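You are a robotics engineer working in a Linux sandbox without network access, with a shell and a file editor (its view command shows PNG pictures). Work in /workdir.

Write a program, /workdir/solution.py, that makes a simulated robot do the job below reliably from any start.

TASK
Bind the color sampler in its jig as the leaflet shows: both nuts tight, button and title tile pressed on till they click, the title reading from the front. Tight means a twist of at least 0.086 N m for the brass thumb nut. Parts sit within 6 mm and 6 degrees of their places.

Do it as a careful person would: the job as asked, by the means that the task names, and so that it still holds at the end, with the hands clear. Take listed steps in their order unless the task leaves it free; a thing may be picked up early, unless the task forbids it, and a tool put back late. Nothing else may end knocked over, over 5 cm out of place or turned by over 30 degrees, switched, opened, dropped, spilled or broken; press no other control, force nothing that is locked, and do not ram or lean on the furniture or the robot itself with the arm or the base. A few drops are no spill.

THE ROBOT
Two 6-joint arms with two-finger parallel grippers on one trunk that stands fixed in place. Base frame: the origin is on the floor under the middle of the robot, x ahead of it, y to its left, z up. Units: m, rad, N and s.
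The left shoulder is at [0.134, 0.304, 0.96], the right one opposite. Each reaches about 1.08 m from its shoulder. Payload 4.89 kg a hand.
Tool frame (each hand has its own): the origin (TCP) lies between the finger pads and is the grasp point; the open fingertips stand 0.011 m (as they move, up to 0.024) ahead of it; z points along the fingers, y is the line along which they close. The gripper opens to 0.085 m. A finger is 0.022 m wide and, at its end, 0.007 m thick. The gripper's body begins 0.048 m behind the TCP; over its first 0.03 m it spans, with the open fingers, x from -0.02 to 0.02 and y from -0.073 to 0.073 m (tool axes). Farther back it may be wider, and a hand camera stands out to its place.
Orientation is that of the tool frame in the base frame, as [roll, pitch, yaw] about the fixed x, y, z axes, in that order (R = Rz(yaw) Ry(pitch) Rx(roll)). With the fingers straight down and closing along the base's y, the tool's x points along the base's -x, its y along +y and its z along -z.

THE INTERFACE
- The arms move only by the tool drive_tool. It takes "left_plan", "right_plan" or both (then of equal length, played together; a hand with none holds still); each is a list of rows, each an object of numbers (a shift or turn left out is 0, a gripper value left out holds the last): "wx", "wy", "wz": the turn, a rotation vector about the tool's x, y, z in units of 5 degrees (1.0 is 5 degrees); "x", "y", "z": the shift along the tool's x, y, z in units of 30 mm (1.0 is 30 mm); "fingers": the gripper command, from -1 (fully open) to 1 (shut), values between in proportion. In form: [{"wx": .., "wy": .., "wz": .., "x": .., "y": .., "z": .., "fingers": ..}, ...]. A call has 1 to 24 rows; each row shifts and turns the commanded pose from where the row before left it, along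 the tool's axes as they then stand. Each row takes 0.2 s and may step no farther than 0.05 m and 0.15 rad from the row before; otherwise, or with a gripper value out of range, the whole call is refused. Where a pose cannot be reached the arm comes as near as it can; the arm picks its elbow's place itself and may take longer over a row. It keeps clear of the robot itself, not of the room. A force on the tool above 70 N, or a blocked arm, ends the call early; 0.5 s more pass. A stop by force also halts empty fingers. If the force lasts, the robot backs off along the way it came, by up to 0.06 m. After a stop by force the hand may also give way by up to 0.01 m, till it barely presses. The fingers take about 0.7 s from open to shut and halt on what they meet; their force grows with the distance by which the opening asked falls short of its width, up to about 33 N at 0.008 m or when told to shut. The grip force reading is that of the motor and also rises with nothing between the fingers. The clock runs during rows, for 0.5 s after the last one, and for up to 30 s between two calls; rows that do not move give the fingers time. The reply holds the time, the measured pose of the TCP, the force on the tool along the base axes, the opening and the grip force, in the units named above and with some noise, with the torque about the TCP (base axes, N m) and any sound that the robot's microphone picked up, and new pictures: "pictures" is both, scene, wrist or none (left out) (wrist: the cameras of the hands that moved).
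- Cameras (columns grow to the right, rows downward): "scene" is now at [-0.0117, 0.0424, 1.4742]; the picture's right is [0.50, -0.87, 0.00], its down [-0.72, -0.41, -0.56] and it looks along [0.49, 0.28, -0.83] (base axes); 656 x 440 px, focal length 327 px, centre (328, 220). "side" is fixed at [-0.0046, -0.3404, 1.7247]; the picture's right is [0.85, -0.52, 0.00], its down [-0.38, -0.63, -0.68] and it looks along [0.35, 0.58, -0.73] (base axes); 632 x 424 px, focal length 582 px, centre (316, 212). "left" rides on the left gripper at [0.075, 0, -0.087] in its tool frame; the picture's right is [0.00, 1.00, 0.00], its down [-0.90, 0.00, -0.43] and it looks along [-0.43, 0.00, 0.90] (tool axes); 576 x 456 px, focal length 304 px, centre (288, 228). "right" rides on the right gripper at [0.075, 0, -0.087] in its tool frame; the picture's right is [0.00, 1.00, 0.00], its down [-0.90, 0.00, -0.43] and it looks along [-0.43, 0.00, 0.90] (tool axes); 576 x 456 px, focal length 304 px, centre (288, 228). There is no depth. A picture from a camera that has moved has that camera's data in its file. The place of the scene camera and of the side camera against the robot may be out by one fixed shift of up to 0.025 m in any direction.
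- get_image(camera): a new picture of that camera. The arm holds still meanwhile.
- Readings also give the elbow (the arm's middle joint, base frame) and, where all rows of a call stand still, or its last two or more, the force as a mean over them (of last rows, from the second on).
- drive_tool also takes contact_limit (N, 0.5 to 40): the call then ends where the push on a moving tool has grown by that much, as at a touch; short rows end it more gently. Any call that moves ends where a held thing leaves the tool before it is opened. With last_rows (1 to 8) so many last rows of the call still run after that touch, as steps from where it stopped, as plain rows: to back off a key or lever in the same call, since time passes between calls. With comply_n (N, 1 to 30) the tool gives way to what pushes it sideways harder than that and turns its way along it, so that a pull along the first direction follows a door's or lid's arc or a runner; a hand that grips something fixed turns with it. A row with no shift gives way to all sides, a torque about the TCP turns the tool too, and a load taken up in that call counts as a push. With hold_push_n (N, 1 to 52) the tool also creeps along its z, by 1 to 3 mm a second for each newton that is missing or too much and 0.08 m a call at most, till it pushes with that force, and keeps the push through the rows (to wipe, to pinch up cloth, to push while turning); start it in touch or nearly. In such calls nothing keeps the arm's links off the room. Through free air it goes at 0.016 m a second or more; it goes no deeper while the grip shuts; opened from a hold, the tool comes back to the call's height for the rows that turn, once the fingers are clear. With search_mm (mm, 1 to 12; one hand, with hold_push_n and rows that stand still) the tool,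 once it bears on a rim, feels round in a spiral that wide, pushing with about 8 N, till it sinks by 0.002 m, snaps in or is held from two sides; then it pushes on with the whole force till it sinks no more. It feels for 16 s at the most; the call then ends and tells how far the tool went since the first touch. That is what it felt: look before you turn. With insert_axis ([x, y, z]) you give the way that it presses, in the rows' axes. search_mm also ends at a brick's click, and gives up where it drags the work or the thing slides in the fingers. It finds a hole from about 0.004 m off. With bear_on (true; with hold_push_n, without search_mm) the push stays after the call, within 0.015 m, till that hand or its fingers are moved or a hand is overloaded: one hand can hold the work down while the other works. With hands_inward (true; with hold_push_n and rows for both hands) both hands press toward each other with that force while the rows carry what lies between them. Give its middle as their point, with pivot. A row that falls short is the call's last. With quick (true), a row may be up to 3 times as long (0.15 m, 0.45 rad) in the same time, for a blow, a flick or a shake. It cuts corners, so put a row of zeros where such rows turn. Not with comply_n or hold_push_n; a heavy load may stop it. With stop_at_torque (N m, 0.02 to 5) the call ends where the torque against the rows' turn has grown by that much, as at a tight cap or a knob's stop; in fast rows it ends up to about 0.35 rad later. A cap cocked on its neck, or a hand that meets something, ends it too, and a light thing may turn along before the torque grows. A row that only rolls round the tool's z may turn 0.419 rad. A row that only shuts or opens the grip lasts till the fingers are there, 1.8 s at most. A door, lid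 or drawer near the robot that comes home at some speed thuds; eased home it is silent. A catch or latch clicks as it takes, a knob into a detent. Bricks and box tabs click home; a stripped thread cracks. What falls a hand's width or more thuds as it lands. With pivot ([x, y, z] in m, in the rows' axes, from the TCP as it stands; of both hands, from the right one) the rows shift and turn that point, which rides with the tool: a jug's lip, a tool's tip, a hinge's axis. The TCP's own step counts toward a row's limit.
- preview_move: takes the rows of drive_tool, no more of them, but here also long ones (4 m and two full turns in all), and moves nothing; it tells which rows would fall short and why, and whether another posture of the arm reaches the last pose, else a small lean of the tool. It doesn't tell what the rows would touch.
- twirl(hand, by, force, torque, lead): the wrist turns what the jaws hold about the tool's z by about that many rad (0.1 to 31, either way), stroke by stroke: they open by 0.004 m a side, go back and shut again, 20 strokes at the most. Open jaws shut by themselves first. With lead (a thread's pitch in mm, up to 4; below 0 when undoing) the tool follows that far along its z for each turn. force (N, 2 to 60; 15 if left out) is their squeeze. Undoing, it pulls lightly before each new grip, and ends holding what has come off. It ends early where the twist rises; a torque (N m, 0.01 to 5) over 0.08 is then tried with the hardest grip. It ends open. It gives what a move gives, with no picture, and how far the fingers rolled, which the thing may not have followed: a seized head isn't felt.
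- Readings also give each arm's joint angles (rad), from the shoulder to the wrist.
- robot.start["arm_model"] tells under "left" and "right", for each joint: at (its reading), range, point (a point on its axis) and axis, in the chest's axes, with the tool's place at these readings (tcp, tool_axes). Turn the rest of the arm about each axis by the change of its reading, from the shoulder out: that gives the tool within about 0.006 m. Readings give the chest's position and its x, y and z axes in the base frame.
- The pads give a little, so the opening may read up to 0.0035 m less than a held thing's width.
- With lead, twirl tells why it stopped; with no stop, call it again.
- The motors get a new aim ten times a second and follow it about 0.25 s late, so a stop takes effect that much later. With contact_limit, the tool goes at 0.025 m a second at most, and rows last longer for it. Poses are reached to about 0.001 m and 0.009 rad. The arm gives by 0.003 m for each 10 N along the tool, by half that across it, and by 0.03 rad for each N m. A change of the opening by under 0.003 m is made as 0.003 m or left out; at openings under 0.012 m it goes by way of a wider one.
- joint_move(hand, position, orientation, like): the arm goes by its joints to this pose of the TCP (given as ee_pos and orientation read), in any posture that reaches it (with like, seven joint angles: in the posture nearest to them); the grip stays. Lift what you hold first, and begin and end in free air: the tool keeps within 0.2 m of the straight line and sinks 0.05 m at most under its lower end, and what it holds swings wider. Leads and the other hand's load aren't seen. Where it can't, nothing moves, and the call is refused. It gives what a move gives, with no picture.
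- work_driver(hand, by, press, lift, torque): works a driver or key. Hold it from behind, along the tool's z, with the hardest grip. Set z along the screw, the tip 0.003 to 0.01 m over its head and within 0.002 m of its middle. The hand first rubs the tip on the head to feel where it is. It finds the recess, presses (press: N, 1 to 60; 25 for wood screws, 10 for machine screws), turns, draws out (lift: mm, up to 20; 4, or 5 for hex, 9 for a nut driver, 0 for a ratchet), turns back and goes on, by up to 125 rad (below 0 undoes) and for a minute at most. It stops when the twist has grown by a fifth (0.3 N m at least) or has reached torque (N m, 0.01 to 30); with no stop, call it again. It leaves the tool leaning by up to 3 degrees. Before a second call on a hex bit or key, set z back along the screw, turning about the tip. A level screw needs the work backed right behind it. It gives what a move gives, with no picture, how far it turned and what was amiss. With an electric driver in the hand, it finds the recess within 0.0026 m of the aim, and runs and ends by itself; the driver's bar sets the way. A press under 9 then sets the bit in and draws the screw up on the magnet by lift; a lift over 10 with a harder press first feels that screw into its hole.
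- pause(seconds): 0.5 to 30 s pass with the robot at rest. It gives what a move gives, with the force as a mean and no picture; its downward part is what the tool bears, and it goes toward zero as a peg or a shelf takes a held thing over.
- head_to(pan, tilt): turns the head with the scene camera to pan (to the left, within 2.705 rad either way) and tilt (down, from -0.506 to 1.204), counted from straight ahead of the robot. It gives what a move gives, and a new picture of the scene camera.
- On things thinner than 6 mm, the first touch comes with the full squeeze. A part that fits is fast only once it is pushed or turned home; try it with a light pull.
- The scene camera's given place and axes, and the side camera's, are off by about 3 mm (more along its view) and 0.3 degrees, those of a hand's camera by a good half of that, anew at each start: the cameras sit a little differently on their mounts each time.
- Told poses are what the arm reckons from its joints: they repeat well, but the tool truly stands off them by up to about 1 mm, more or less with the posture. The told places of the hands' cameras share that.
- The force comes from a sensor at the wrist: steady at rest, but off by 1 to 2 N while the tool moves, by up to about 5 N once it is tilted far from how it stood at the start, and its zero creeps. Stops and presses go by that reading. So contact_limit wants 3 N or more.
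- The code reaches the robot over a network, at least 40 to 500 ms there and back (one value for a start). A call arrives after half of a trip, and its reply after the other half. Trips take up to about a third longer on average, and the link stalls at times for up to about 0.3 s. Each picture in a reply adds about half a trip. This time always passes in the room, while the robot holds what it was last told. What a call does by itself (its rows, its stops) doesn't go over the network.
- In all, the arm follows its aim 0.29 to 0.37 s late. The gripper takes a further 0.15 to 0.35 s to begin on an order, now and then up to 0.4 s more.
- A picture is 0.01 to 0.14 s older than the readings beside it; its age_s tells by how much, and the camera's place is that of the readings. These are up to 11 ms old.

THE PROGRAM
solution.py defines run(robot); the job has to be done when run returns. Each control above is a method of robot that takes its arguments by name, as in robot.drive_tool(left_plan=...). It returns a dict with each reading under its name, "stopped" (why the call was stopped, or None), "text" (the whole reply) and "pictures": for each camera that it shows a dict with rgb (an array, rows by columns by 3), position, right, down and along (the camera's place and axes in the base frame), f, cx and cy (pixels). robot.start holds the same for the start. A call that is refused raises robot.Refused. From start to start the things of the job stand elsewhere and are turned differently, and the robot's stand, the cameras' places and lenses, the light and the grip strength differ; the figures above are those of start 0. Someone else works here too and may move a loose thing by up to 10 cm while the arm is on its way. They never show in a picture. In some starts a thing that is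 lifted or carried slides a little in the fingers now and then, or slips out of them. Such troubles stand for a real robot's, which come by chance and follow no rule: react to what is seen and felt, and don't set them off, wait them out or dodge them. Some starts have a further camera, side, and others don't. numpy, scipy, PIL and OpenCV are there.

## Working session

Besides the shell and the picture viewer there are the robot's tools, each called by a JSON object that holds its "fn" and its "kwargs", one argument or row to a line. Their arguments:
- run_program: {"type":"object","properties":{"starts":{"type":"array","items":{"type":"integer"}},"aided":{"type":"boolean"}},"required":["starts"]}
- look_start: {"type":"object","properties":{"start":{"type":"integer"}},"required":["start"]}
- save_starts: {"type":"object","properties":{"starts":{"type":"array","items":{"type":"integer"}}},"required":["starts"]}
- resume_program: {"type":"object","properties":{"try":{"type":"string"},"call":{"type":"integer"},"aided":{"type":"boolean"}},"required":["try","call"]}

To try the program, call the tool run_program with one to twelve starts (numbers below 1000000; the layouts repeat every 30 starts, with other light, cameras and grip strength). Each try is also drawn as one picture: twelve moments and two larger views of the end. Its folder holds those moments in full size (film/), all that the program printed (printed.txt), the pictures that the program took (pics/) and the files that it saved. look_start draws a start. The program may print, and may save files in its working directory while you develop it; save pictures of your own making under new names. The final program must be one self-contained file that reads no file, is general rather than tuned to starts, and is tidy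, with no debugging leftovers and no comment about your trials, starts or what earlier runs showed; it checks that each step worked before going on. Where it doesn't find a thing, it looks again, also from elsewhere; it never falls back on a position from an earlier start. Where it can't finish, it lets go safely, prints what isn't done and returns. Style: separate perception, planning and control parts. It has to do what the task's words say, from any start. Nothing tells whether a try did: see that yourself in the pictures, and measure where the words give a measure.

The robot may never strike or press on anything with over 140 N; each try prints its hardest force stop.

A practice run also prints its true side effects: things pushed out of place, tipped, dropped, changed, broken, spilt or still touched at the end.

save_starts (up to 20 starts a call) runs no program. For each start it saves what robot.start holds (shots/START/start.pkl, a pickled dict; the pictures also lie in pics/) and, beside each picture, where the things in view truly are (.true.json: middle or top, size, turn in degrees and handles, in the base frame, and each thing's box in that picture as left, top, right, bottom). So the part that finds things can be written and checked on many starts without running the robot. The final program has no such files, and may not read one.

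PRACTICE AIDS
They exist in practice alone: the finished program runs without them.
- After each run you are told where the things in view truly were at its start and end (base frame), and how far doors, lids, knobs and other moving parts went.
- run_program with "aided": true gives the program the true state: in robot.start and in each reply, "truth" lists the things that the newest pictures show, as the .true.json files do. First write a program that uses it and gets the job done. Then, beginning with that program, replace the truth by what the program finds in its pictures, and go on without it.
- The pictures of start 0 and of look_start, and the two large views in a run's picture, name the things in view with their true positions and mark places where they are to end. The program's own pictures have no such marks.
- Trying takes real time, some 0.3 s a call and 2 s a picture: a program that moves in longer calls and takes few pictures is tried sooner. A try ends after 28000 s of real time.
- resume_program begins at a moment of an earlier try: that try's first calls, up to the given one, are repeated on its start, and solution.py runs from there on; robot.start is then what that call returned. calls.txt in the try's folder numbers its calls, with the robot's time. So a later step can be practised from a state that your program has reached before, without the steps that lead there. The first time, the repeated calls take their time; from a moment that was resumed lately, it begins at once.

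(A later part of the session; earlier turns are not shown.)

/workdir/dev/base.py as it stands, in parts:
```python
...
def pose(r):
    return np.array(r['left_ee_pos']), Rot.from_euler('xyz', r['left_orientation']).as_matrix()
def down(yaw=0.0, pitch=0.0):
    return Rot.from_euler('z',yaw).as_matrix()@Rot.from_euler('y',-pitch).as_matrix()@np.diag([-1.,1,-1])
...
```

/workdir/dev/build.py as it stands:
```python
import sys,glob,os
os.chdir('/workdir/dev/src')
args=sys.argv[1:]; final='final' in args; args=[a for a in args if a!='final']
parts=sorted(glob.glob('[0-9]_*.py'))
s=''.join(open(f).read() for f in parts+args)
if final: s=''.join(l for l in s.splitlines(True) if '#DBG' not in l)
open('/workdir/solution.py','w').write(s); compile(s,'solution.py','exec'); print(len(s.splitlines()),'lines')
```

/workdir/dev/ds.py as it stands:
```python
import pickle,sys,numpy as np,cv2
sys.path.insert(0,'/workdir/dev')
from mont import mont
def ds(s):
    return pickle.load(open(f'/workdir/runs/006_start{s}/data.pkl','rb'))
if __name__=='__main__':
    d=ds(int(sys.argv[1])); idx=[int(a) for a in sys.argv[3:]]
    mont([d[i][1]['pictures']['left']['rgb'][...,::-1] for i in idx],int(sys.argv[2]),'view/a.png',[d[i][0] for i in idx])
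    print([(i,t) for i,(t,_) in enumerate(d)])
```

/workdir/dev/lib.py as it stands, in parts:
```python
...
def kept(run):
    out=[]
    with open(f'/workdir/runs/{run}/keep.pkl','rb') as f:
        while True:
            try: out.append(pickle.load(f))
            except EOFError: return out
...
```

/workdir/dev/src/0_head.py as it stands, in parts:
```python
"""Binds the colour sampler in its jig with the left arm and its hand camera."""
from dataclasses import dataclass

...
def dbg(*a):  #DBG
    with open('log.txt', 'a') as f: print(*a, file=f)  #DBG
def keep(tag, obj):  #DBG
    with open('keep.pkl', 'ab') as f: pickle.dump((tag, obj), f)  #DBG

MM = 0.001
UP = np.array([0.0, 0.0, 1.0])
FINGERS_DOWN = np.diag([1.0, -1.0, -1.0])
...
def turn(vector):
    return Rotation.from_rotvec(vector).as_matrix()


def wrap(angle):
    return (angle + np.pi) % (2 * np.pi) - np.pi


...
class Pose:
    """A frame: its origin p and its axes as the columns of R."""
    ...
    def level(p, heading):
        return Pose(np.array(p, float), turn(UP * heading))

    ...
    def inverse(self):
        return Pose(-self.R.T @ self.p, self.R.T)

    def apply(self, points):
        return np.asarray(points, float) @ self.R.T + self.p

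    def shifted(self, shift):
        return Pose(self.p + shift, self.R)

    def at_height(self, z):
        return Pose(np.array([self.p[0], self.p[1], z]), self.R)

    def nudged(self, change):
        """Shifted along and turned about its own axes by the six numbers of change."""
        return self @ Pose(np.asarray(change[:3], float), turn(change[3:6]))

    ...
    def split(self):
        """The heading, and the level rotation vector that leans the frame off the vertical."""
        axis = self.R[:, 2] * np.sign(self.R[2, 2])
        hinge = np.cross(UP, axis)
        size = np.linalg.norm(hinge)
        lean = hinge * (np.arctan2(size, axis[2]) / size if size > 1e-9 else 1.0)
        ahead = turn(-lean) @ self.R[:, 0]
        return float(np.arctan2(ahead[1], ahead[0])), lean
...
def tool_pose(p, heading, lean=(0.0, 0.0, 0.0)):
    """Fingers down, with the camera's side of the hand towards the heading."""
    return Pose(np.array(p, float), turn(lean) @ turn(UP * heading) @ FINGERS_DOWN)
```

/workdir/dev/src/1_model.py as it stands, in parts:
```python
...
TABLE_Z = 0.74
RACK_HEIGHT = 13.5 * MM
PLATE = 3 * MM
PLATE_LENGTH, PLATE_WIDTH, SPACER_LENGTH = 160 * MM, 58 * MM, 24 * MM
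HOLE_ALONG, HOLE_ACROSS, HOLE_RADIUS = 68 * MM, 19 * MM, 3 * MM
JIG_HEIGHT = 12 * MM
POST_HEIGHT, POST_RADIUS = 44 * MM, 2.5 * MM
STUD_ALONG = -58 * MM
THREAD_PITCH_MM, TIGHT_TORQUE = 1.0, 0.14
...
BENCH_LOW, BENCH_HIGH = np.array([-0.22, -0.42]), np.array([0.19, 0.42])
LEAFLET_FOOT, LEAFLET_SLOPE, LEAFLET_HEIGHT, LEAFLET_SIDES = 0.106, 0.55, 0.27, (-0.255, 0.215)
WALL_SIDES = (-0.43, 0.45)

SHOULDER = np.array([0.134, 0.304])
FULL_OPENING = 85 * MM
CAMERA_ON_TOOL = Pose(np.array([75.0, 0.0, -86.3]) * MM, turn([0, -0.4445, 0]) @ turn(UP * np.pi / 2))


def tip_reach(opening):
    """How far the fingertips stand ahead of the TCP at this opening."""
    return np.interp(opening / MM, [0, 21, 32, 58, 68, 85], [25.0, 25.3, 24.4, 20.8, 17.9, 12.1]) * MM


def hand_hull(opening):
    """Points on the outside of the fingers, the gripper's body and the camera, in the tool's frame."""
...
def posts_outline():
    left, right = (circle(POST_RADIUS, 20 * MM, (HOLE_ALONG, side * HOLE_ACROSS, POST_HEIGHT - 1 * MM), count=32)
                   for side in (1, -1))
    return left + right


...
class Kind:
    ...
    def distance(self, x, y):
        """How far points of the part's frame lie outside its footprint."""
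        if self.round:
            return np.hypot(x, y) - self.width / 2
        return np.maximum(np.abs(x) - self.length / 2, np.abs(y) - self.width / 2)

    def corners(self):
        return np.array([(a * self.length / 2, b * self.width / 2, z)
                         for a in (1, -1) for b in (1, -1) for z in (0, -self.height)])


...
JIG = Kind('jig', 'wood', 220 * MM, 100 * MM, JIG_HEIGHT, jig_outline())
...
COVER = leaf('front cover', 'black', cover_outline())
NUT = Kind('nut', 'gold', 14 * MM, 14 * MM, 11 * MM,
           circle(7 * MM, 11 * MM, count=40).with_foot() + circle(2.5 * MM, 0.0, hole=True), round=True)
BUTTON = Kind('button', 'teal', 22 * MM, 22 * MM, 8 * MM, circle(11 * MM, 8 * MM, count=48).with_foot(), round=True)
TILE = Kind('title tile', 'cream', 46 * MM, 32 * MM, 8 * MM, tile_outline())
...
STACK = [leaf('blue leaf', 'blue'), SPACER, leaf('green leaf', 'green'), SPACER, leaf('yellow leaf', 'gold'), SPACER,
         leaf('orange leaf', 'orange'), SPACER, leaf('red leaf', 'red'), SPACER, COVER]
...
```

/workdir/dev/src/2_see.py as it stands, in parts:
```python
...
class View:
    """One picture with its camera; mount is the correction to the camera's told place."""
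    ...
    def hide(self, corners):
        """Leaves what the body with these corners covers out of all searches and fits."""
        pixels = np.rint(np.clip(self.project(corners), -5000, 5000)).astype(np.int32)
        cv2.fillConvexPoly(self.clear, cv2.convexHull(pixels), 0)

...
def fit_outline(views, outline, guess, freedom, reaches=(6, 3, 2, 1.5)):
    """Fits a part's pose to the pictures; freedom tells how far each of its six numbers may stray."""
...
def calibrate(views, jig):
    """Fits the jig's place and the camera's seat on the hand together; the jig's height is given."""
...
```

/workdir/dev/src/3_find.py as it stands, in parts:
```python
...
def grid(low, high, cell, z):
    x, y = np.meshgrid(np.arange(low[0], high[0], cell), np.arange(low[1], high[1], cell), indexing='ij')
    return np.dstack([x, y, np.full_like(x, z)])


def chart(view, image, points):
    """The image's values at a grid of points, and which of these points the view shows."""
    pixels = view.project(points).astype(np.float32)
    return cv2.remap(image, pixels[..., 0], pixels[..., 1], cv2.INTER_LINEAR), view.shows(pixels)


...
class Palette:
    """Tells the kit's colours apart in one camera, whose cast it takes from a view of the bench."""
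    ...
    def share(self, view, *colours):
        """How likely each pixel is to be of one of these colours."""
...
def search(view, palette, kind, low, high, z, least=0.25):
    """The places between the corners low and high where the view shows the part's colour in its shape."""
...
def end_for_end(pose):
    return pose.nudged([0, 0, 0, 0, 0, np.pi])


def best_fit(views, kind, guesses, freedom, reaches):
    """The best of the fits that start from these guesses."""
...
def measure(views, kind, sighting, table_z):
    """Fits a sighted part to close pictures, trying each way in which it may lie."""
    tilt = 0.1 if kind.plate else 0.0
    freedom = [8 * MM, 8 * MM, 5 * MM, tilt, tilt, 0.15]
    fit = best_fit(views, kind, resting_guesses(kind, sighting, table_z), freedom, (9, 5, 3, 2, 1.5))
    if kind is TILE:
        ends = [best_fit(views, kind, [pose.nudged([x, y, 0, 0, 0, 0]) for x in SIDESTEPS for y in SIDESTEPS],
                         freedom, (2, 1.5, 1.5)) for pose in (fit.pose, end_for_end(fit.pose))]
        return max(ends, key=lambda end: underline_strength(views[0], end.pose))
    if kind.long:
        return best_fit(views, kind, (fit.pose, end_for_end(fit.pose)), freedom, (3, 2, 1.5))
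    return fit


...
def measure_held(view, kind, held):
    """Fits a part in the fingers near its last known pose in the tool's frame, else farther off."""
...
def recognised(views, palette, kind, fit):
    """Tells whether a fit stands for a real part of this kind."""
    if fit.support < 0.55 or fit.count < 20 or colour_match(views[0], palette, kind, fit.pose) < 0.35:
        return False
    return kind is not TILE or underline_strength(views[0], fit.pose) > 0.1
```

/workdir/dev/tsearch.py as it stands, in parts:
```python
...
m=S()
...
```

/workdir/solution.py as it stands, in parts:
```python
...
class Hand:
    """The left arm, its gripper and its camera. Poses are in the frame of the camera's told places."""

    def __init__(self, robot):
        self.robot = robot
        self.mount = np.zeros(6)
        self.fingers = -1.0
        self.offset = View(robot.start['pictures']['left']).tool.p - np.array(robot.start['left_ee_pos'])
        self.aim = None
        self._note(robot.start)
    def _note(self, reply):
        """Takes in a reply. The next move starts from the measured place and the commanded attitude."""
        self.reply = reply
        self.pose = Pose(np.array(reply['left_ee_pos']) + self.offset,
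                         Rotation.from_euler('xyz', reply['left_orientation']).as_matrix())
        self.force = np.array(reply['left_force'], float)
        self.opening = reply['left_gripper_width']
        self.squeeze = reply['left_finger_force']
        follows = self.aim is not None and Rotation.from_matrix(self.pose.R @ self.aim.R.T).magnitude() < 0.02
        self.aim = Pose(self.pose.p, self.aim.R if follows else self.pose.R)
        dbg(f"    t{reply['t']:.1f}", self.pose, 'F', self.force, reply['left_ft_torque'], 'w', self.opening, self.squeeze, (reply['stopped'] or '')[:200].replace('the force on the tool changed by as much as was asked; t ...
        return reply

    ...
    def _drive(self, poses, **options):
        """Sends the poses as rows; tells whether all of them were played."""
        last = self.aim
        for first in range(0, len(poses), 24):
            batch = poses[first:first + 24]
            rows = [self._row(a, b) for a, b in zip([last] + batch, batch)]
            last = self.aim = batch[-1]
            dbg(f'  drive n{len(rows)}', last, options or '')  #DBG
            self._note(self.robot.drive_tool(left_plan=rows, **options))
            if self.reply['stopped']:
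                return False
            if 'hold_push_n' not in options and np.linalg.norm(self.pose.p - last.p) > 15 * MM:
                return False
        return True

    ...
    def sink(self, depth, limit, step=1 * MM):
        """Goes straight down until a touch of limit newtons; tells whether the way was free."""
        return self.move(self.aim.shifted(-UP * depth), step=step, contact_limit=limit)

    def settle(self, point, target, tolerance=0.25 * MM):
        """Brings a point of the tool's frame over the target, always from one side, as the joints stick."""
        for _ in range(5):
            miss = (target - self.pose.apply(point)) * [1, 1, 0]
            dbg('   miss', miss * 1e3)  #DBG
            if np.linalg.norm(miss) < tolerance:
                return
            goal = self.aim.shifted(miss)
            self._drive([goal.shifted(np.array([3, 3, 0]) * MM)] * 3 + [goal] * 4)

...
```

```bash
cd /workdir && cat > dev/theld.py <<'E'
import sys,time,re; sys.path.insert(0,'/workdir/dev')
from tsearch import *
run='010_start0'
K=[o for t,o in kept(run) if t=='view']
L=open(f'runs/{run}/log.txt').read().splitlines()
def pose(l):
    g=re.search(r'<\[(.*?)\] h(\S+) lean\[(.*?)\]',l); p=np.array(g[1].split(),float)/1e3; le=np.radians(np.array(g[3].split(),float)); return p,np.radians(float(g[2])),np.array([*le,0])
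lev=-1
for n,l in enumerate(L):
    if l.startswith('====='): lev+=1; k=m.STACK[lev]; held=None; print(k.name)
    if l.startswith('  view'): vi=int(l.split()[1])
    if l.startswith('part'): p,h,le=pose(l); part=m.Pose.level(p,h)
    if lev>=0 and held is None and l.startswith('    t') and ' w 0.05' in l:
        p,h,le=pose(l); held=m.tool_pose(p,h,le).inverse()@part; held.p[1]=0; print('   pick',held); h0=held
    if l.startswith(('carried','hover','circled')):
        pic,p,R,op,mt,tr=K[vi]; v=m.View(pic,mt,op+0.006); t0=time.time()
        f=m.measure_held(v,k,h0); print('  ',l[:7],f.pose,round(f.support,2),f.count,f'{time.time()-t0:.2f}', ((v.tool.p-p)*1e3).round(2))
E
python3 dev/theld.py
```

```text
blue leaf
   pick <[-0.37  0.   15.8 ] h-0.00 lean[ 0.09 -0.11]>
   carried <[-0.12 -0.08 16.21] h0.24 lean[0.1  0.04]> 0.89 192 0.01 [0.38 0.09 0.23]
   hover F <[-0.13 -0.05 16.06] h0.26 lean[0.07 0.08]> 0.91 192 0.01 [ 0.32 -0.14  0.21]
   circled <[-0.1  -0.04 16.18] h0.27 lean[0.1  0.08]> 0.88 192 0.01 [ 0.49 -0.15  0.12]
   circled <[-0.1  -0.03 16.18] h0.26 lean[0.11 0.1 ]> 0.89 192 0.01 [ 0.17 -0.07  0.23]
spacer
   pick <[ 0.15  0.   16.9 ] h-0.32 lean[-0.09  0.11]>
   carried <[-0.65  0.   17.07] h1.10 lean[-0.14  0.2 ]> 0.89 75 0.01 [ 0.22 -0.18  0.26]
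   hover F <[-0.68 -0.   17.09] h0.92 lean[-0.14  0.18]> 0.92 75 0.01 [ 0.43 -0.14  0.06]
   circled <[-0.57  0.02 17.02] h0.94 lean[-0.12  0.02]> 0.88 75 0.01 [ 0.46 -0.33  0.03]
   circled <[-0.56 -0.   17.  ] h1.07 lean[-0.15  0.07]> 0.87 75 0.01 [0.29 0.05 0.14]
   circled <[-0.6  -0.01 17.03] h1.06 lean[-0.14  0.07]> 0.87 75 0.01 [0.3  0.15 0.15]
   circled <[-0.54  0.08 17.04] h1.19 lean[-0.12 -0.01]> 0.88 75 0.01 [ 0.74 -0.24  0.24]
green leaf
   pick <[-0.27  0.   16.36] h-0.04 lean[0.09 0.12]>
   carried <[-0.21 -0.02 16.46] h0.19 lean[0.07 0.24]> 0.89 191 0.01 [ 0.46  0.12 -0.1 ]
   hover F <[-0.25  0.04 16.44] h0.21 lean[0.07 0.33]> 0.91 191 0.01 [0.01 0.15 0.08]
   circled <[-0.25  0.02 16.55] h0.19 lean[0.08 0.26]> 0.91 191 0.01 [ 0.31 -0.22  0.28]
   circled <[-0.21  0.06 16.69] h0.20 lean[0.07 0.29]> 0.84 192 0.01 [ 0.39 -0.32  0.26]
spacer
   pick <[-0.63  0.   16.31] h-0.02 lean[ 0.02 -0.  ]>
   carried <[-0.99 -0.12 16.54] h0.37 lean[0.02 0.1 ]> 0.96 75 0.01 [0.05 0.14 0.21]
   hover F <[-0.95 -0.13 16.51] h0.38 lean[0.02 0.07]> 0.95 75 0.01 [ 0.27 -0.17  0.13]
   circled <[-0.99 -0.12 16.51] h0.33 lean[0.02 0.16]> 0.95 75 0.01 [0.14 0.02 0.34]
   circled <[-0.93 -0.03 16.51] h0.33 lean[ 0.03 -0.03]> 0.93 75 0.01 [0.43 0.07 0.07]
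   circled <[-0.96  0.02 16.53] h0.38 lean[0.04 0.  ]> 0.91 75 0.01 [0.43 0.09 0.15]
   circled <[-0.95 -0.06 16.52] h0.38 lean[0.04 0.02]> 0.92 75 0.01 [ 0.44 -0.22  0.35]
yellow leaf
   pick <[ 0.44  0.   16.74] h-0.10 lean[ 0.02 -0.11]>
   carried <[ 0.17  0.11 17.03] h0.14 lean[-0.02  0.44]> 0.73 192 0.33 [ 0.34 -0.27  0.31]
   hover F <[ 0.2   0.05 17.07] h0.07 lean[0.01 0.22]> 0.89 192 0.01 [ 0.64 -0.   -0.2 ]
   circled <[ 0.41  0.01 16.78] h0.15 lean[0.01 0.21]> 0.76 191 0.01 [ 0.52  0.08 -0.13]
   circled <[ 0.41  0.01 16.72] h0.18 lean[0.02 1.11]> 0.76 193 0.01 [0.28 0.18 0.04]
spacer
   pick <[-0.17  0.   17.06] h0.07 lean[-0.2   0.11]>
   carried <[-0.48 -0.13 17.27] h0.14 lean[-0.19  0.15]> 0.92 75 0.01 [ 0.38 -0.05  0.13]
   hover F <[-0.49 -0.14 17.25] h0.11 lean[-0.2   0.11]> 0.95 75 0.01 [ 0.28  0.13 -0.05]
   circled <[-0.48 -0.11 17.26] h0.06 lean[-0.19  0.15]> 0.96 75 0.01 [ 0.22 -0.14  0.21]
   circled <[-0.43 -0.09 17.23] h0.12 lean[-0.18  0.09]> 0.93 75 0.01 [0.26 0.17 0.32]
   circled <[-0.44 -0.09 17.23] h0.15 lean[-0.19  0.07]> 0.88 75 0.01 [ 0.37 -0.08  0.06]
   circled <[-0.48 -0.07 17.27] h0.07 lean[-0.19  0.06]> 0.89 75 0.01 [ 0.52 -0.18  0.08]
orange leaf
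   pick <[ 0.21  0.   16.69] h-0.18 lean[0.09 0.  ]>
   carried <[ 0.26 -0.03 17.17] h0.07 lean[0.06 0.19]> 0.92 192 0.01 [ 0.09 -0.23 -0.01]
   hover F <[ 0.26 -0.   17.22] h0.02 lean[0.1  0.32]> 0.91 192 0.01 [ 0.72 -0.07  0.  ]
   circled <[ 0.27  0.03 17.42] h0.02 lean[0.07 0.46]> 0.87 193 0.01 [ 0.65  0.19 -0.02]
   circled <[ 0.26 -0.09 16.84] h0.10 lean[0.06 1.6 ]> 0.83 194 0.01 [0.33 0.06 0.09]
spacer
   pick <[-0.81  0.   16.49] h0.10 lean[ 0.09 -0.23]>
   carried <[-1.42 -0.06 16.55] h0.68 lean[ 0.05 -0.25]> 0.95 75 0.01 [ 0.12  0.14 -0.03]
   hover F <[-1.44 -0.07 16.53] h0.53 lean[ 0.04 -0.2 ]> 0.99 75 0.01 [ 0.15  0.11 -0.01]
   circled <[-1.4  -0.06 16.56] h0.58 lean[ 0.05 -0.33]> 0.93 75 0.01 [-0.04 -0.29  0.49]
red leaf
   pick <[ 0.25  0.   16.6 ] h-0.18 lean[0.09 0.23]>
   carried <[ 0.02 -0.02 17.12] h0.60 lean[0.09 0.41]> 0.93 192 0.01 [0.33 0.11 0.18]
   hover F <[ 0.03 -0.03 17.08] h0.58 lean[0.1  0.35]> 0.89 192 0.01 [ 0.25 -0.19 -0.05]
   circled <[ 0.03 -0.04 17.06] h0.56 lean[0.11 0.5 ]> 0.92 192 0.01 [0.41 0.11 0.17]
   circled <[ 0.09 -0.03 16.65] h0.43 lean[0.06 6.32]> 0.9 200 0.34 [0.3  0.02 0.02]
   circled <[ 0.02 -0.05 16.69] h0.37 lean[0.08 5.53]> 0.91 199 0.01 [ 0.31 -0.02  0.15]
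   circled <[ 0.04 -0.04 16.56] h0.38 lean[0.08 5.09]> 0.91 199 0.01 [0.37 0.09 0.33]
spacer
   pick <[ 0.04  0.   15.76] h-0.33 lean[-0.09  0.12]>
   carried <[-0.79  0.08 15.74] h1.40 lean[-0.17  0.02]> 0.94 71 0.01 [ 0.46 -0.11  0.22]
   hover F <[-0.81  0.1  15.76] h1.34 lean[-0.17  0.02]> 0.96 71 0.01 [ 0.49 -0.09  0.26]
   circled <[-0.77  0.08 15.72] h1.26 lean[-0.17 -0.  ]> 0.89 71 0.01 [ 0.09 -0.19  0.06]
front cover
   pick <[-0.05  0.   16.3 ] h-0.36 lean[-0.03  0.  ]>
   carried <[-0.13 -0.04 16.35] h0.08 lean[0.01 0.03]> 0.81 277 0.01 [0.04 0.05 0.26]
   hover F <[-0.16 -0.03 16.4 ] h0.10 lean[-0.    0.15]> 0.83 277 0.01 [0.29 0.13 0.17]
```

```bash
cd /workdir && cat > dev/src/4_plan.py <<'E'


# ======================================================================== planning

def bearing(place):
    dx, dy = place[:2] - SHOULDER
    return np.arctan2(dy, dx)


def wound(pose):
    """The pose's heading, counted so that no turn between two such headings meets the wrist's stop."""
    return bearing(pose.p) + (pose.heading - bearing(pose.p)) % (2 * np.pi)


def wrist_room(pose):
    """How far the pose's heading is from the one at which the wrist meets its stop."""
    return abs(wrap(pose.heading - bearing(pose.p)))


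def within_wrist(pose):
    """The pose, turned about the vertical as little as keeps the wrist off its stop."""
    lack = max(0.0, WRIST_MARGIN - wrist_room(pose)) * np.sign(wrap(pose.heading - bearing(pose.p)))
    return Pose(pose.p, turn(UP * lack) @ pose.R)


def survey_pose(x, y):
    """High over the bench, with the camera on the robot's side and tipped to look ahead."""
    return tool_pose([x, y, TABLE_Z + 0.26], np.pi, (0.0, -0.2, 0.0))


def roll_of(part):
    """The angle by which the part rises along its y."""
    return float(np.arcsin(part.R[2, 1]))


@dataclass
class Grip:
    """The tool's pose for taking a part, and the opening with which the fingers come down."""
    pose: Pose
    opening: float


class Bench:
    """The measured jig, and the places, ways and grips that follow from it."""

    def __init__(self, jig):
        self.jig = self.posts = jig
        self.table_z = jig.p[2] - JIG_HEIGHT
        self.travel_z = self.table_z + 97 * MM
        self.low, self.high = jig.p[:2] + BENCH_LOW, jig.p[:2] + BENCH_HIGH

    def seat(self, kind, level):
        return self.posts.nudged([HOLE_ALONG - kind.hole_along, 0, (level + 1) * PLATE, 0, 0, 0])

    def post_tip(self, side):
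        return self.posts.apply([HOLE_ALONG, side * HOLE_ACROSS, POST_HEIGHT])

    def post_corners(self, side, radius):
        return self.post_tip(side) + [(x, y, z) for x in (-radius, radius) for y in (-radius, radius)
                                      for z in (2 * MM, -12 * MM)]

    def leaflet_corners(self):
        return [(self.jig.p[0] + LEAFLET_FOOT + 10 * MM + LEAFLET_SLOPE * z, self.jig.p[1] + y, self.table_z + z)
                for y in LEAFLET_SIDES for z in (0.0, LEAFLET_HEIGHT)]

    def surveys(self, round_):
        """Places from which the whole bench is seen; they differ from one round to the next."""
        x, y = self.jig.p[:2]
        if round_ % 2 == 0:
            return [survey_pose(x - 0.07, y + side) for side in (0.0, -0.26, 0.26)]
        return [survey_pose(x - 0.02, y + side) for side in (0.32, 0.13, -0.13, -0.32)]

    def clearance(self, pose, opening):
        """How far the hand keeps from the leaflet, the walls and the finished stack."""
        points = pose.apply(hand_hull(opening))
        x, y, z = (points - [*self.jig.p[:2], self.table_z]).T
        leaflet = np.max([LEAFLET_FOOT + LEAFLET_SLOPE * z - x, LEAFLET_SIDES[0] - y, y - LEAFLET_SIDES[1]], axis=0)
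        along, across, up = self.jig.inverse().apply(points).T
        stack = np.maximum(COVER.distance(along, across), up - POST_HEIGHT)
        return float(min(leaflet.min(), stack.min(), (y - WALL_SIDES[0]).min(), (WALL_SIDES[1] - y).min()))

    def look_pose(self, part, along=0.0, across=0.0):
        """Over a point of the part, or as near to that as leaves the hand room."""
        place = Pose.level(part.p, part.heading).apply([along, across, 0])
        pose = within_wrist(tool_pose(place, part.heading).at_height(self.travel_z))
        for _ in range(20):
            if self.clearance(pose, FULL_OPENING) > 8 * MM:
                break
            inward = (self.jig.p - [0.15, 0, 0] - pose.p) * [1, 1, 0]
            pose = within_wrist(pose.shifted(inward / np.linalg.norm(inward) * 8 * MM))
        return pose

    def look_poses(self, kind, part):
        """Two views that together give the depth: one from straight over the part or its holes, one from aside."""
        if kind.long:
            aside = np.sign(part.R[:2, 1] @ (self.jig.p - [0.05, 0, 0] - part.p)[:2])
            return [self.look_pose(part), self.look_pose(part, across=aside * 40 * MM)]
        return [self.look_pose(part, along=-60 * MM), self.look_pose(part)]

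    def route(self, start, goal):
        """Up, across along a lane well short of the leaflet, and down."""
        lane = self.jig.p[0] + 50 * MM
        first, last = (pose.at_height(max(pose.p[2], self.travel_z)) for pose in (start, goal))
        way = [first]
        if np.linalg.norm((first.p - last.p)[:2]) > 70 * MM or abs(wound(first) - wound(last)) > 0.5:
            way += [within_wrist(pose.shifted([lane - pose.p[0], 0, 0])) for pose in (first, last) if pose.p[0] > lane]
        return way + [last, goal]

    def plate_grip(self, kind, part):
        """Across the plate's middle with the tips just under it. A leaning plate gets the tool only slightly rolled."""
        if part.lean < LEVEL_ENOUGH:
            part = Pose.level(part.p, part.heading)
        frame = part.nudged([0, 0, 0, np.clip(roll_of(part), -0.1, 0.1) - roll_of(part), 0, 0])
        underside = (frame.inverse() @ part).apply(kind.corners())[:, 2].min()
        pose = frame @ Pose(UP * (underside - 1.5 * MM + tip_reach(kind.width)), FINGERS_DOWN)
        on_table = part.apply(kind.corners())[:, 2].min() < self.table_z + 5 * MM
        return Grip(within_wrist(pose), kind.width + (8 if on_table else 12) * MM)

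    def small_grip(self, kind, part, obstacles):
        """The grip whose fingers come down on the freest ground; obstacles tells how taken points are."""
        if kind.round:
            headings = self.jig.heading + np.arange(24) * np.pi / 12
        else:
            headings = part.heading + np.array([0, np.pi])
        height = part.p[2] - kind.height + 3 * MM + tip_reach(kind.width)
        shifts = np.array([0, 0.5, -0.5, 1, -1]) * min(0.4 * kind.length, 8 * MM)
        options = []
        for heading in headings:
            for shift in shifts:
                for play in (12 * MM, 6 * MM):
                    pose = tool_pose(Pose.level(part.p, heading).apply([shift, 0, 0]), heading).at_height(height)
                    opening = kind.width + play
                    ground = grid((-12.5 * MM, kind.width / 2 + 3 * MM), (12.6 * MM, opening / 2 + 11 * MM), 1 * MM, 0.0)
                    ground = pose.apply(np.vstack([ground, ground * [1, -1, 1]]))
                    cost = (60 * obstacles(ground).mean() + abs(shift) / (5 * MM) + (12 * MM - play) / (5 * MM)
                            + 0.2 * abs(wrap(heading - self.jig.heading)) + 100 * (wrist_room(pose) < WRIST_MARGIN)
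                            + max(0.0, 5 * MM - self.clearance(pose, opening)) / MM)
                    options.append((cost, Grip(pose, opening)))
        dbg('grips', [(round(c, 2), g.pose, g.opening) for c, g in sorted(options, key=lambda option: option[0])[:3]])  #DBG
        return min(options, key=lambda option: option[0])[1]

    def ground_obstacles(self, view, palette):
        """A function that tells for a grid of points how likely something stands on the table there."""
        def obstacles(points):
            points = points * [1, 1, 0] + UP * (self.table_z + 4 * MM)
            free, shown = chart(view, palette.share(view, 'table', 'shade', 'black'), points)
            along, across, _ = np.moveaxis(self.jig.inverse().apply(points), -1, 0)
            return np.where(JIG.distance(along, across) < 0, 1.0, np.where(shown, np.clip(1 - 2 * free, 0, 1), 0.1))
        return obstacles


def shift_onto_support(part):
    """The level shift that brings a leaning plate's middle well over the rack that it leans on."""
    roll = roll_of(part)
    uphill = part.R[:, 1] * [1, 1, 0] * np.sign(roll)
    foot_to_rack = min(PLATE_WIDTH, RACK_HEIGHT / np.tan(abs(roll)))
    return uphill / np.linalg.norm(uphill) * (foot_to_rack - PLATE_WIDTH / 2 + 27 * MM)
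E
python3 - <<'E'
s=open('/workdir/dev/src/1_model.py').read()
s=s.replace("SHOULDER = np.array([0.134, 0.304])\n","SHOULDER = np.array([0.134, 0.304])\nWRIST_MARGIN = np.radians(8)\nLEVEL_ENOUGH = np.radians(3.5)\n")
open('/workdir/dev/src/1_model.py','w').write(s)
E
cat > dev/src/5_hand.py <<'E'


# ======================================================================== control: the arm

class Hand:
    """The left arm, its gripper and its camera. Poses are in the frame of the camera's told places."""

    def __init__(self, robot):
        self.robot = robot
        self.mount = np.zeros(6)
        self.fingers = -1.0
        self.offset = View(robot.start['pictures']['left']).tool.p - np.array(robot.start['left_ee_pos'])
        self.aim = None
        self.clicked = False
        self._note(robot.start)

    def _note(self, reply):
        """Takes in a reply. The next move starts from the measured place and the commanded attitude."""
        self.stopped = reply['stopped'] or ''
        self.pose = Pose(np.array(reply['left_ee_pos']) + self.offset,
                         Rotation.from_euler('xyz', reply['left_orientation']).as_matrix())
        self.opening = reply['left_gripper_width']
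        heard = [line for line in reply['text'].splitlines() if 'heard' in line]
        self.clicked |= any('snap' in line or 'click' in line for line in heard)
        follows = self.aim is not None and Rotation.from_matrix(self.pose.R @ self.aim.R.T).magnitude() < 0.02
        self.aim = Pose(self.pose.p, self.aim.R if follows else self.pose.R)
        self.t = reply['t']  #DBG
        dbg(f"    t{reply['t']:.1f}", self.pose, 'F', reply['left_force'], reply['left_ft_torque'], 'w', self.opening, reply['left_finger_force'], (reply['stopped'] or '')[:200].replace('the force on the tool changed by as much as was asked; the commanded pose now lies on the row\'s line, as far along as the tool got', 'touch'), *[l for l in reply['text'].splitlines() if not l.startswith(('left_','right_','t:','chest','head','truth','left joints','stopped'))])  #DBG

    def _row(self, start, end):
        step = start.inverse() @ end
        x, y, z = step.p / (30 * MM)
        wx, wy, wz = Rotation.from_matrix(step.R).as_rotvec() / np.radians(5)
        row = dict(x=x, y=y, z=z, wx=wx, wy=wy, wz=wz, fingers=self.fingers)
        return {key: float(value) for key, value in row.items()}

    @staticmethod
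    def _between(start, end, step):
        h0, h1, lean0, lean1 = wound(start), wound(end), start.split()[1], end.split()[1]
        swing = abs(h1 - h0) + np.linalg.norm(lean1 - lean0)
        count = int(np.ceil(max(np.linalg.norm(end.p - start.p) / step, swing / 0.14) - 1e-6))
        return [tool_pose(start.p + (end.p - start.p) * t, h0 + (h1 - h0) * t, lean0 + (lean1 - lean0) * t)
                for t in np.linspace(0, 1, count + 1)[1:]]

    def _drive(self, poses, **options):
        """Sends the poses as rows; tells whether all of them were played."""
        last = self.aim
        for first in range(0, len(poses), 24):
            batch = poses[first:first + 24]
            rows = [self._row(a, b) for a, b in zip([last] + batch, batch)]
            last = self.aim = batch[-1]
            dbg(f'  drive n{len(rows)}', last, options or '')  #DBG
            self._note(self.robot.drive_tool(left_plan=rows, **options))
            if self.stopped:
                return False
        return True

    def move(self, *goals, step=40 * MM):
        """Goes through the goals in straight lines and comes to rest; tells whether it got to the last."""
        for _ in range(3):
            poses, start = [], self.aim
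            for goal in goals:
                poses += self._between(start, goal, step)
                start = goal
            if not self._drive(poses + [start] * 3):
                return False
            if np.linalg.norm(self.pose.p - start.p) < 2.5 * MM:
                return True
            goals = goals[-1:]
        return False

    def sink(self, depth, limit, step=1.5 * MM):
        """Goes straight down until a touch of limit newtons; tells whether the way was free."""
        poses = self._between(self.aim, self.aim.shifted(-UP * max(depth, 0.0)), step)
        return self._drive(poses, contact_limit=limit)

    def settle(self, point, target, tolerance=0.3 * MM):
        """Brings a point of the tool's frame over the target, always from one side, as the joints stick."""
        for gain in (1.0, 0.6, 0.5, 0.5, 0.5):
            miss = (target - self.pose.apply(point)) * [1, 1, 0]
            dbg('   miss', miss * 1e3)  #DBG
            if np.linalg.norm(miss) < tolerance:
                return
            goal = self.aim.shifted(miss * gain)
            if not self._drive([goal.shifted(np.array([2.5, 2.5, 0]) * MM)] * 3 + [goal] * 4):
                return

    def circle(self, radius, push):
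        """Circles twice about where it stands while it pushes down."""
        radii = radius * np.minimum(1.0, np.minimum(np.arange(1, 23) / 4, np.arange(21, -1, -1) / 2))
        angles = np.arange(22) * np.pi / 4.5
        shifts = radii[:, None] * np.column_stack([np.cos(angles), np.sin(angles), np.zeros(22)])
        self._drive([self.aim.shifted(shift) for shift in shifts], hold_push_n=push)

    def push(self, force):
        self._drive([self.aim] * 8, hold_push_n=force)

    def set_opening(self, opening):
        fingers = float(np.clip(1 - 2 * opening / FULL_OPENING, -1, 1))
        if fingers != self.fingers:
            self.fingers = fingers
            self._drive([self.aim] * 5)

    def twirl(self, torque):
        """Turns a nut on for a while; tells whether the twist rose to the torque."""
        dbg('  twirl')  #DBG
        self._note(self.robot.twirl(hand='left', by=31, lead=THREAD_PITCH_MM, torque=torque))
        self.fingers = float(1 - 2 * self.opening / FULL_OPENING)
        return 'rose to the torque' in self.stopped

    def look(self, holding=False):
        reply = self.robot.get_image(camera='left')
        keep('view', (reply['pictures']['left'], self.pose.p, self.pose.R, self.opening, self.mount, reply.get('truth')))  #DBG
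        self.shots = getattr(self, 'shots', -1) + 1; dbg('  view', self.shots)  #DBG
        return View(reply['pictures']['left'], self.mount, self.opening + (6 * MM if holding else 0.0))
E
cat > dev/src/6_job.py <<'E'


# ======================================================================== control: the job

class Setback(Exception):
    """A try went wrong; the step can be tried again."""


@dataclass
class Load:
    """The part in the fingers: its pose in the tool's frame, and the tool's pose where it was taken."""
    kind: Kind
    held: Pose
    origin: Pose


class Binder:
    """Finds, takes and fits the parts, and checks each step."""

    def __init__(self, robot):
        self.hand = Hand(robot)
        self.bench = self.palette = self.cover = self.load = None
        self.overviews = []
        self.surveys_made = 0
        self.fitted = []

    # ---------------------------------------------------------------- moving

    def check_load(self):
        if self.load and ('left the tool' in self.hand.stopped or self.hand.opening < 0.75 * self.load.kind.width):
            name, self.load = self.load.kind.name, None
            raise Setback(f'the {name} slipped out of the fingers')

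    def move(self, *goals, step=40 * MM):
        arrived = self.hand.move(*goals, step=min(step, 25 * MM) if self.load else step)
        self.check_load()
        if not arrived:
            raise Setback(f'the arm fell short ({self.hand.stopped})')

    def go(self, goal):
        self.move(*self.bench.route(self.hand.aim, goal))

    def rise(self):
        if self.hand.pose.p[2] < self.bench.travel_z - 3 * MM:
            self.move(self.hand.aim.at_height(self.bench.travel_z), step=12 * MM)

    def sink(self, depth, limit=3):
        free = self.hand.sink(depth, limit)
        self.check_load()
        return free

    def release(self):
        kind, self.load = self.load.kind, None
        self.hand.set_opening(kind.width + 12 * MM)

    # ---------------------------------------------------------------- finding

    def find_jig(self):
        """Finds the jig, feels its height, and measures it, its posts and the camera's seat."""
        hand = self.hand
        for y in SHOULDER[1] + np.array([0.03, 0.2, -0.15]):
            self.move(survey_pose(0.42, y))
            view = hand.look()
            self.palette = Palette(view, (0.28, y - 0.25), (0.6, y + 0.25))
            sightings = search(view, self.palette, JIG, (0.3, y - 0.25), (0.65, y + 0.25), TABLE_Z + 8 * MM, 0.55)
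            if sightings:
                break
        else:
            raise Setback('the jig is not in sight')
        jig = sightings[0].pose.at_height(TABLE_Z + JIG_HEIGHT)
        views = []
        for place, turned in (((0, -30, 118), 1), ((20, 0, 118), 2), ((-20, 0, 118), 0), ((0, 0, 80), 0)):
            self.move(tool_pose(jig.apply(np.array(place) * MM), jig.heading + turned * np.pi / 2))
            views.append(hand.look())
        hand.set_opening(20 * MM)
        self.move(hand.aim.at_height(jig.p[2] + tip_reach(hand.opening) + 8 * MM))
        touched = not hand.sink(14 * MM, 4, 1 * MM)
        jig = jig.at_height(hand.pose.p[2] - tip_reach(hand.opening))
        self.move(hand.aim.shifted(UP * 60 * MM))
        hand.set_opening(FULL_OPENING)
        hand.mount, fit = calibrate(views, jig)
        posts = max((fit_outline(views[2:], posts_outline(), pose, [2 * MM, 2 * MM, 0.3 * MM, 0, 0, 0.002], (3, 2, 1.5))
                     for pose in (fit.pose, end_for_end(fit.pose))), key=lambda end: end.support)
        dbg('JIG', sightings[0].pose, sightings[0].score, 'mount', hand.mount * 1e3, fit, 'posts', posts)  #DBG
        if not touched or fit.support < 0.6 or posts.support < 0.4:
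            raise Setback('the jig could not be measured')
        self.bench = Bench(Pose(fit.pose.p, posts.pose.R))
        self.bench.posts = posts.pose.at_height(fit.pose.p[2])

    def look_from(self, pose):
        """A picture from there, without the leaflet's drawings."""
        self.go(pose)
        view = self.hand.look()
        view.hide(self.bench.leaflet_corners())
        return view

    def survey(self):
        self.hand.set_opening(FULL_OPENING)
        self.overviews = [self.look_from(pose) for pose in self.bench.surveys(self.surveys_made)]
        self.surveys_made += 1

    def is_fitted(self, kind, part):
        """Tells whether this is the back cover or a part that has been fitted already."""
        if kind is COVER and not self.fitted:
            return np.linalg.norm(part.p - self.bench.jig.p) < 10 * MM
        return any(other is kind and np.linalg.norm(part.p - pose.p) < 4 * MM for other, pose in self.fitted)

    def sightings(self, kind):
        """The likely places of a part in the overviews, the surest and the nearest to the jig first."""
        bench, found = self.bench, []
        z = bench.table_z + kind.height + (RACK_HEIGHT if kind.plate else 0.0)
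        for view in self.overviews:
            if kind is NUT:
                for side in (1, -1):
                    view.hide(bench.post_corners(side, 5 * MM))
            found += search(view, self.palette, kind, bench.low, bench.high, z)
        found.sort(key=lambda seen: 2 * np.linalg.norm(seen.pose.p - bench.jig.p) - seen.score)
        best = max((seen.score for seen in found), default=0.0)
        distinct = []
        for seen in found:
            if seen.score > 0.6 * best and all(np.linalg.norm(seen.pose.p - other.pose.p) > 15 * MM for other in distinct):
                distinct.append(seen)
        dbg('sightings', kind.name, [(s.pose, round(s.score, 2)) for s in distinct])  #DBG
        return distinct[:5]

    def inspect(self, kind, part):
        """Measures a sighted part from close by. Gives its pose and the view from above, or None."""
        bench = self.bench
        if abs(wrap(part.heading - bench.jig.heading)) > np.pi / 2:
            part = end_for_end(part)
        for _ in range(3):
            first, second = bench.look_poses(kind, part)
            views = [self.look_from(first)]
            sightings = search(views[0], self.palette, kind, part.p - 35 * MM, part.p + 35 * MM, part.p[2], 0.15)
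            if not sightings:
                return None
            views.append(self.look_from(second))
            fit = measure(views, kind, sightings[0], bench.table_z)
            known = recognised(views, self.palette, kind, fit)
            dbg('INSPECT', kind.name, round(sightings[0].score, 2), fit, known)  #DBG
            found = fit.pose if known else sightings[0].pose
            if not (known and kind.long) and abs(wrap(found.heading - part.heading)) > np.pi / 2:
                found = found if known and kind is TILE else end_for_end(found)
            turned = kind.long and abs(wrap(found.heading - part.heading)) > 0.4
            if not turned and np.linalg.norm((found.p - part.p)[:2]) < 20 * MM:
                return (found, views[0]) if known and not self.is_fitted(kind, found) else None
            part = found
        return None

    def locate(self, kind):
        for round_ in range(3):
            if round_ or not self.overviews:
                self.survey()
            for sighting in self.sightings(kind):
                found = self.inspect(kind, sighting.pose)
                if found:
                    return found
        raise Setback(f'no {kind.name} was found')

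    def seen_at(self, kind, place):
        """The pose of the part that stands at or near this place, or None."""
        views = [self.look_from(pose) for pose in self.bench.look_poses(kind, place)]
        tilt = 0.03 if kind.plate else 0.0
        guesses = [place.shifted(UP * rise * MM) for rise in (0, 3, 6)]
        fit = best_fit(views, kind, guesses, [2 * MM, 2 * MM, 3 * MM, tilt, tilt, 0.03], (4, 3, 2, 1.5))
        known = recognised(views, self.palette, kind, fit)
        dbg('SEEN', kind.name, fit, known, 'off', (fit.pose.p - place.p) * 1e3)  #DBG
        return fit.pose if known and np.linalg.norm((fit.pose.p - place.p)[:2]) < 4 * MM else None

    # ---------------------------------------------------------------- taking

    def take(self, kind, part, grip):
        """Comes down on a measured part, makes sure that it is still there, and grips it."""
        hand = self.hand
        hand.set_opening(grip.opening)
        top = part.apply(kind.corners())[:, 2].max()
        self.go(grip.pose.at_height(top + tip_reach(grip.opening) + 8 * MM))
        fit = fit_outline([hand.look()], kind.outline, part, [2 * MM, 2 * MM, 0.3 * MM, 0, 0, 0.02 * (not kind.round)],
                          (4, 2, 1.5))
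        shift = (fit.pose.p - part.p) * [1, 1, 0]
        dbg('HOVER', fit, shift * 1e3)  #DBG
        if fit.support < 0.5 or np.linalg.norm(shift) > 3 * MM:
            raise Setback(f'the {kind.name} is no longer where it was')
        hand.settle(np.zeros(3), grip.pose.p + shift, 1 * MM)
        if not hand.sink(hand.pose.p[2] - grip.pose.p[2], 4):
            # The tips reach farther as they close.
            growth = tip_reach(kind.width) - tip_reach(grip.opening)
            hand.move(hand.aim.shifted(UP * max(0.0, growth - 0.8 * MM)))
        hand.set_opening(0.0)
        if abs(hand.opening - kind.width) > 2 * MM + 0.1 * kind.width:
            hand.set_opening(grip.opening)
            raise Setback(f'the fingers missed the {kind.name}')
        held = hand.pose.inverse() @ fit.pose
        squared = tool_pose([held.p[0], 0.0, held.p[2]], np.pi * round(held.heading / np.pi), held.split()[1])
        self.load = Load(kind, squared, hand.pose)
        dbg('HELD', held, squared)  #DBG
        for view in self.overviews:
            view.hide(part.apply(kind.corners() * 1.1))

    def lay_flat(self, kind, part):
        """Sets a leaning plate down flat on what it leans against."""
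        self.take(kind, part, self.bench.plate_grip(kind, part))
        lifted = self.hand.aim.shifted(UP * (RACK_HEIGHT + 7 * MM))
        self.move(lifted, lifted.shifted(shift_onto_support(part)), step=8 * MM)
        self.sink(RACK_HEIGHT + 7 * MM)
        self.release()
        self.rise()
        return Pose.level(part.p + shift_onto_support(part), part.heading).at_height(self.bench.table_z + RACK_HEIGHT + PLATE)

    def pick(self, kind):
        part, view = self.locate(kind)
        if kind.plate and abs(roll_of(part)) > 0.12:
            found = self.inspect(kind, self.lay_flat(kind, part))
            if not found or abs(roll_of(found[0])) > 0.12:
                raise Setback(f'the {kind.name} does not lie flat')
            part = found[0]
        if kind.plate:
            self.take(kind, part, self.bench.plate_grip(kind, part))
        else:
            self.take(kind, part, self.bench.small_grip(kind, part, self.bench.ground_obstacles(view, self.palette)))
        self.rise()

    def watch_load(self):
        """Measures the part in the fingers anew; tells how far it had moved."""
        load = self.load
        fit = measure_held(self.hand.look(holding=True), load.kind, load.held)
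        dbg('WATCH', fit)  #DBG
        if fit.support < 0.45:
            raise Setback(f'the {load.kind.name} cannot be made out in the fingers')
        moved = np.linalg.norm(fit.pose.apply(load.kind.corners()) - load.held.apply(load.kind.corners()), axis=1).max()
        load.held = fit.pose
        return moved

    def underside(self, along=0.0):
        """The point of the held part's underside that is to meet its place, in the tool's frame."""
        return self.load.held.apply([along, 0, -self.load.kind.height])

    def height_over(self, z, along=0.0):
        return self.hand.pose.apply(self.underside(along))[2] - z

    def hover(self, goal, along=0.0):
        """Brings the held part to the goal, looking at how it sits in the fingers before and after."""
        load, hand = self.load, self.hand

        def tool():
            if load.kind.round:
                return tool_pose(goal.p - tool_pose(np.zeros(3), goal.heading).apply(load.held.p), goal.heading)
            return goal @ load.held.inverse()

        if np.linalg.norm((hand.pose.p - tool().p)[:2]) > 10 * MM:
            self.go(tool().at_height(max(self.bench.travel_z, tool().p[2] + 8 * MM)))
        else:
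            self.move(hand.aim.at_height(tool().p[2] + 5 * MM), step=8 * MM)
        self.watch_load()
        for _ in range(3):
            self.move(tool(), step=8 * MM)
            hand.settle(self.underside(along), goal.apply([along, 0, -load.kind.height]))
            self.check_load()
            if self.watch_load() < 0.6 * MM:
                return

    def put_back(self):
        """Sets the part in the fingers down where it was taken."""
        self.rise()
        self.go(self.load.origin.shifted(UP * 15 * MM))
        self.sink(15 * MM, 4)
        self.release()

    # ---------------------------------------------------------------- fitting

    def thread(self, seat):
        """Lowers the held plate over the posts to its seat and lets it go."""
        along, tips = self.load.kind.hole_along, self.bench.post_tip(0)[2]
        floor = seat.p[2] - PLATE
        for _ in range(3):
            self.hover(seat.at_height(tips + PLATE + 3 * MM), along)
            for radius in (0.8, 1.2, 1.6, 0.0):
                self.sink(self.height_over(floor, along) - 0.8 * MM)
                dbg('GAP', self.height_over(floor, along) * 1e3)  #DBG
                if self.height_over(floor, along) < 2 * MM or not radius:
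                    break
                self.hand.circle(radius * MM, 3)
                self.check_load()
                self.watch_load()
            if self.height_over(floor, along) < 6 * MM:
                self.release()
                self.rise()
                return
        raise Setback(f'the {self.load.kind.name} did not go over the posts')

    def stack(self, kind, level, tries):
        seat = self.bench.seat(kind, level)
        placed = self.seen_at(kind, seat) if tries else None
        if placed is None or placed.p[2] - seat.p[2] > (1.8 if tries < 2 else 4) * MM:
            self.pick(kind)
            self.thread(seat)
            placed = self.seen_at(kind, seat)
            if placed is None or placed.p[2] - seat.p[2] > (1.8 if tries < 1 else 4) * MM:
                raise Setback(f'the {kind.name} is not down on the stack')
        self.cover = placed
        self.fitted.append((kind, placed))

    def nut_seat(self, side):
        return Pose.level(self.bench.post_tip(side), self.bench.jig.heading).at_height(self.cover.p[2] + NUT.height)

    def start_nut(self, side):
        """Sets the held nut on the post's tip."""
        tip = self.bench.post_tip(side)
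        for _ in range(3):
            self.hover(self.nut_seat(side).at_height(tip[2] + NUT.height + 3 * MM))
            for radius in (0.6, 1.0, 1.4, 0.0):
                self.sink(self.height_over(tip[2] - 6 * MM))
                dbg('NUTGAP', self.height_over(tip[2]) * 1e3)  #DBG
                if self.height_over(tip[2]) < -3 * MM:
                    self.release()
                    return
                if radius:
                    self.hand.circle(radius * MM, 3)
                    self.check_load()
        raise Setback('the nut did not go on the post')

    def tighten(self, side):
        """Turns the nut on the post until the twist has risen."""
        hand, seat = self.hand, self.nut_seat(side)
        grip = tool_pose(seat.p + UP * (tip_reach(NUT.width) - 5 * MM), seat.heading)
        for _ in range(6):
            hand.set_opening(NUT.width + 12 * MM)
            if np.linalg.norm(hand.pose.p - grip.p) > 15 * MM:
                self.go(grip.shifted(UP * 15 * MM))
            self.move(grip, step=4 * MM)
            hand.settle(np.zeros(3), grip.p, 0.4 * MM)
            if hand.twirl(TIGHT_TORQUE):
                hand.set_opening(NUT.width + 12 * MM)
                self.rise()
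                return
        raise Setback('the nut does not get tight')

    def screw_on(self, side, tries):
        seat = self.nut_seat(side)
        if not (tries and self.seen_at(NUT, seat)):
            self.pick(NUT)
            self.start_nut(side)
        self.tighten(side)
        placed = self.seen_at(NUT, seat)
        if placed is None or placed.p[2] - seat.p[2] > 2.5 * MM:
            raise Setback('the nut is not down on the cover')
        self.fitted.append((NUT, placed))

    def retighten(self, side, tries):
        self.tighten(side)

    def press(self):
        """Pushes harder and harder until the click is heard."""
        for force in (6, 12, 18, 24, 30, 36):
            if self.hand.clicked:
                break
            self.hand.push(force)
        return self.hand.clicked

    def press_on(self, kind, along, tries):
        hand = self.hand
        self.cover = self.seen_at(COVER, self.cover) or self.cover
        seat = Pose.level(self.cover.apply([along, 0, kind.height]), self.cover.heading)
        if seat.R[0, 1] > 0:
            seat = end_for_end(seat)
        self.pick(kind)
        hand.clicked = False
        for _ in range(3):
            self.hover(seat.shifted(UP * 9 * MM))
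            self.sink(10 * MM, 4)
            dbg('PRESSGAP', self.height_over(seat.p[2] - kind.height) * 1e3)  #DBG
            if self.press():
                break
            hand.circle(1 * MM, 12)
            if self.press():
                break
        else:
            raise Setback(f'the {kind.name} did not click')
        self.release()
        self.rise()
        placed = self.seen_at(kind, seat)
        if placed is None:
            raise Setback(f'the {kind.name} is not in its place')
        self.fitted.append((kind, placed))

    # ---------------------------------------------------------------- the whole job

    def steps(self):
        yield 'find the jig', lambda tries: self.find_jig()
        for level, kind in enumerate(STACK):
            yield f'stack the {kind.name}', partial(self.stack, kind, level)
        for side, name in ((1, 'first'), (-1, 'second')):
            yield f'screw on the {name} nut', partial(self.screw_on, side)
        yield 'make sure of the first nut', partial(self.retighten, 1)
        yield 'press on the button', partial(self.press_on, BUTTON, STUD_ALONG)
        yield 'press on the title tile', partial(self.press_on, TILE, 0.0)

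    def recover(self):
        """Empties the hand and lifts it; whatever was seen before may have moved."""
        self.overviews = []
        try:
            if self.load:
                self.put_back()
        except Setback as setback:
            print(f'While putting a part back: {setback}.')
        if self.load:
            self.sink(0.1, 4)
            self.release()
        if self.hand.opening < 5 * MM:
            self.hand.set_opening(20 * MM)
        self.hand.move(self.hand.aim.at_height(max(self.hand.pose.p[2], TABLE_Z + 0.1)), step=12 * MM)

    def attempt(self, name, step):
        for tries in range(6):
            dbg('=====', name, tries)  #DBG
            try:
                step(tries)
                return True
            except Setback as setback:
                print(f'Trying to {name}: {setback}.')
                dbg('SETBACK', name, setback, 't', self.hand.t)  #DBG
                self.recover()
        return False

    def withdraw(self):
        if self.bench:
            self.hand.move(*self.bench.route(self.hand.aim, self.bench.surveys(0)[0]))


def run(robot):
    binder = Binder(robot)
    steps = list(binder.steps())
    steps = globals().get('ONLY', lambda b, s: s)(binder, steps)  #DBG
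    while steps and binder.attempt(*steps[0]):
        steps.pop(0)
    binder.withdraw()
    print('Not done: ' + '; '.join(name for name, _ in steps) if steps else 'The sampler is bound.')
E
sed -i 's/^from dataclasses import dataclass$/from dataclasses import dataclass\nfrom functools import partial/' dev/src/0_head.py
cat > dev/src/only1.py <<'E'
def ONLY(b, steps):  #DBG
    def special(tries):  #DBG
        y = b.bench.jig.p[1]; b.survey()  #DBG
        cand = [(max(abs(s.pose.p[0] - 0.45) - (0.0 if k.colour == 'red' else -0.01), 0), k) for k in (STACK[2], STACK[4], STACK[8]) for s in b.sightings(k)[:1]]  #DBG
        b.stack(max(cand, key=lambda c: c[0])[1], 0, 0)  #DBG
    def small(k):  #DBG
        def f(tries):  #DBG
            b.pick(k); b.watch_load(); b.put_back(); b.rise()  #DBG
        return f  #DBG
    return [steps[0], ('special', special), steps[2], ('nut', small(NUT)), ('nut2', small(NUT)), ('button', small(BUTTON)), ('tile', small(TILE))]  #DBG
E
python3 dev/build.py only1.py
```

```text
1314 lines
```

```bash
cd /workdir && wc -l dev/src/*.py; python3 -m pyflakes solution.py 2>&1 | head
```

```text
   83 dev/src/0_head.py
  178 dev/src/1_model.py
  166 dev/src/2_see.py
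  168 dev/src/3_find.py
  157 dev/src/4_plan.py
  115 dev/src/5_hand.py
  437 dev/src/6_job.py
   10 dev/src/only1.py
    4 dev/src/shim.py
   75 dev/src/t1.py
   24 dev/src/t2.py
   30 dev/src/t3.py
   34 dev/src/t4.py
 1481 total
python3.13: No module named pyflakes
```

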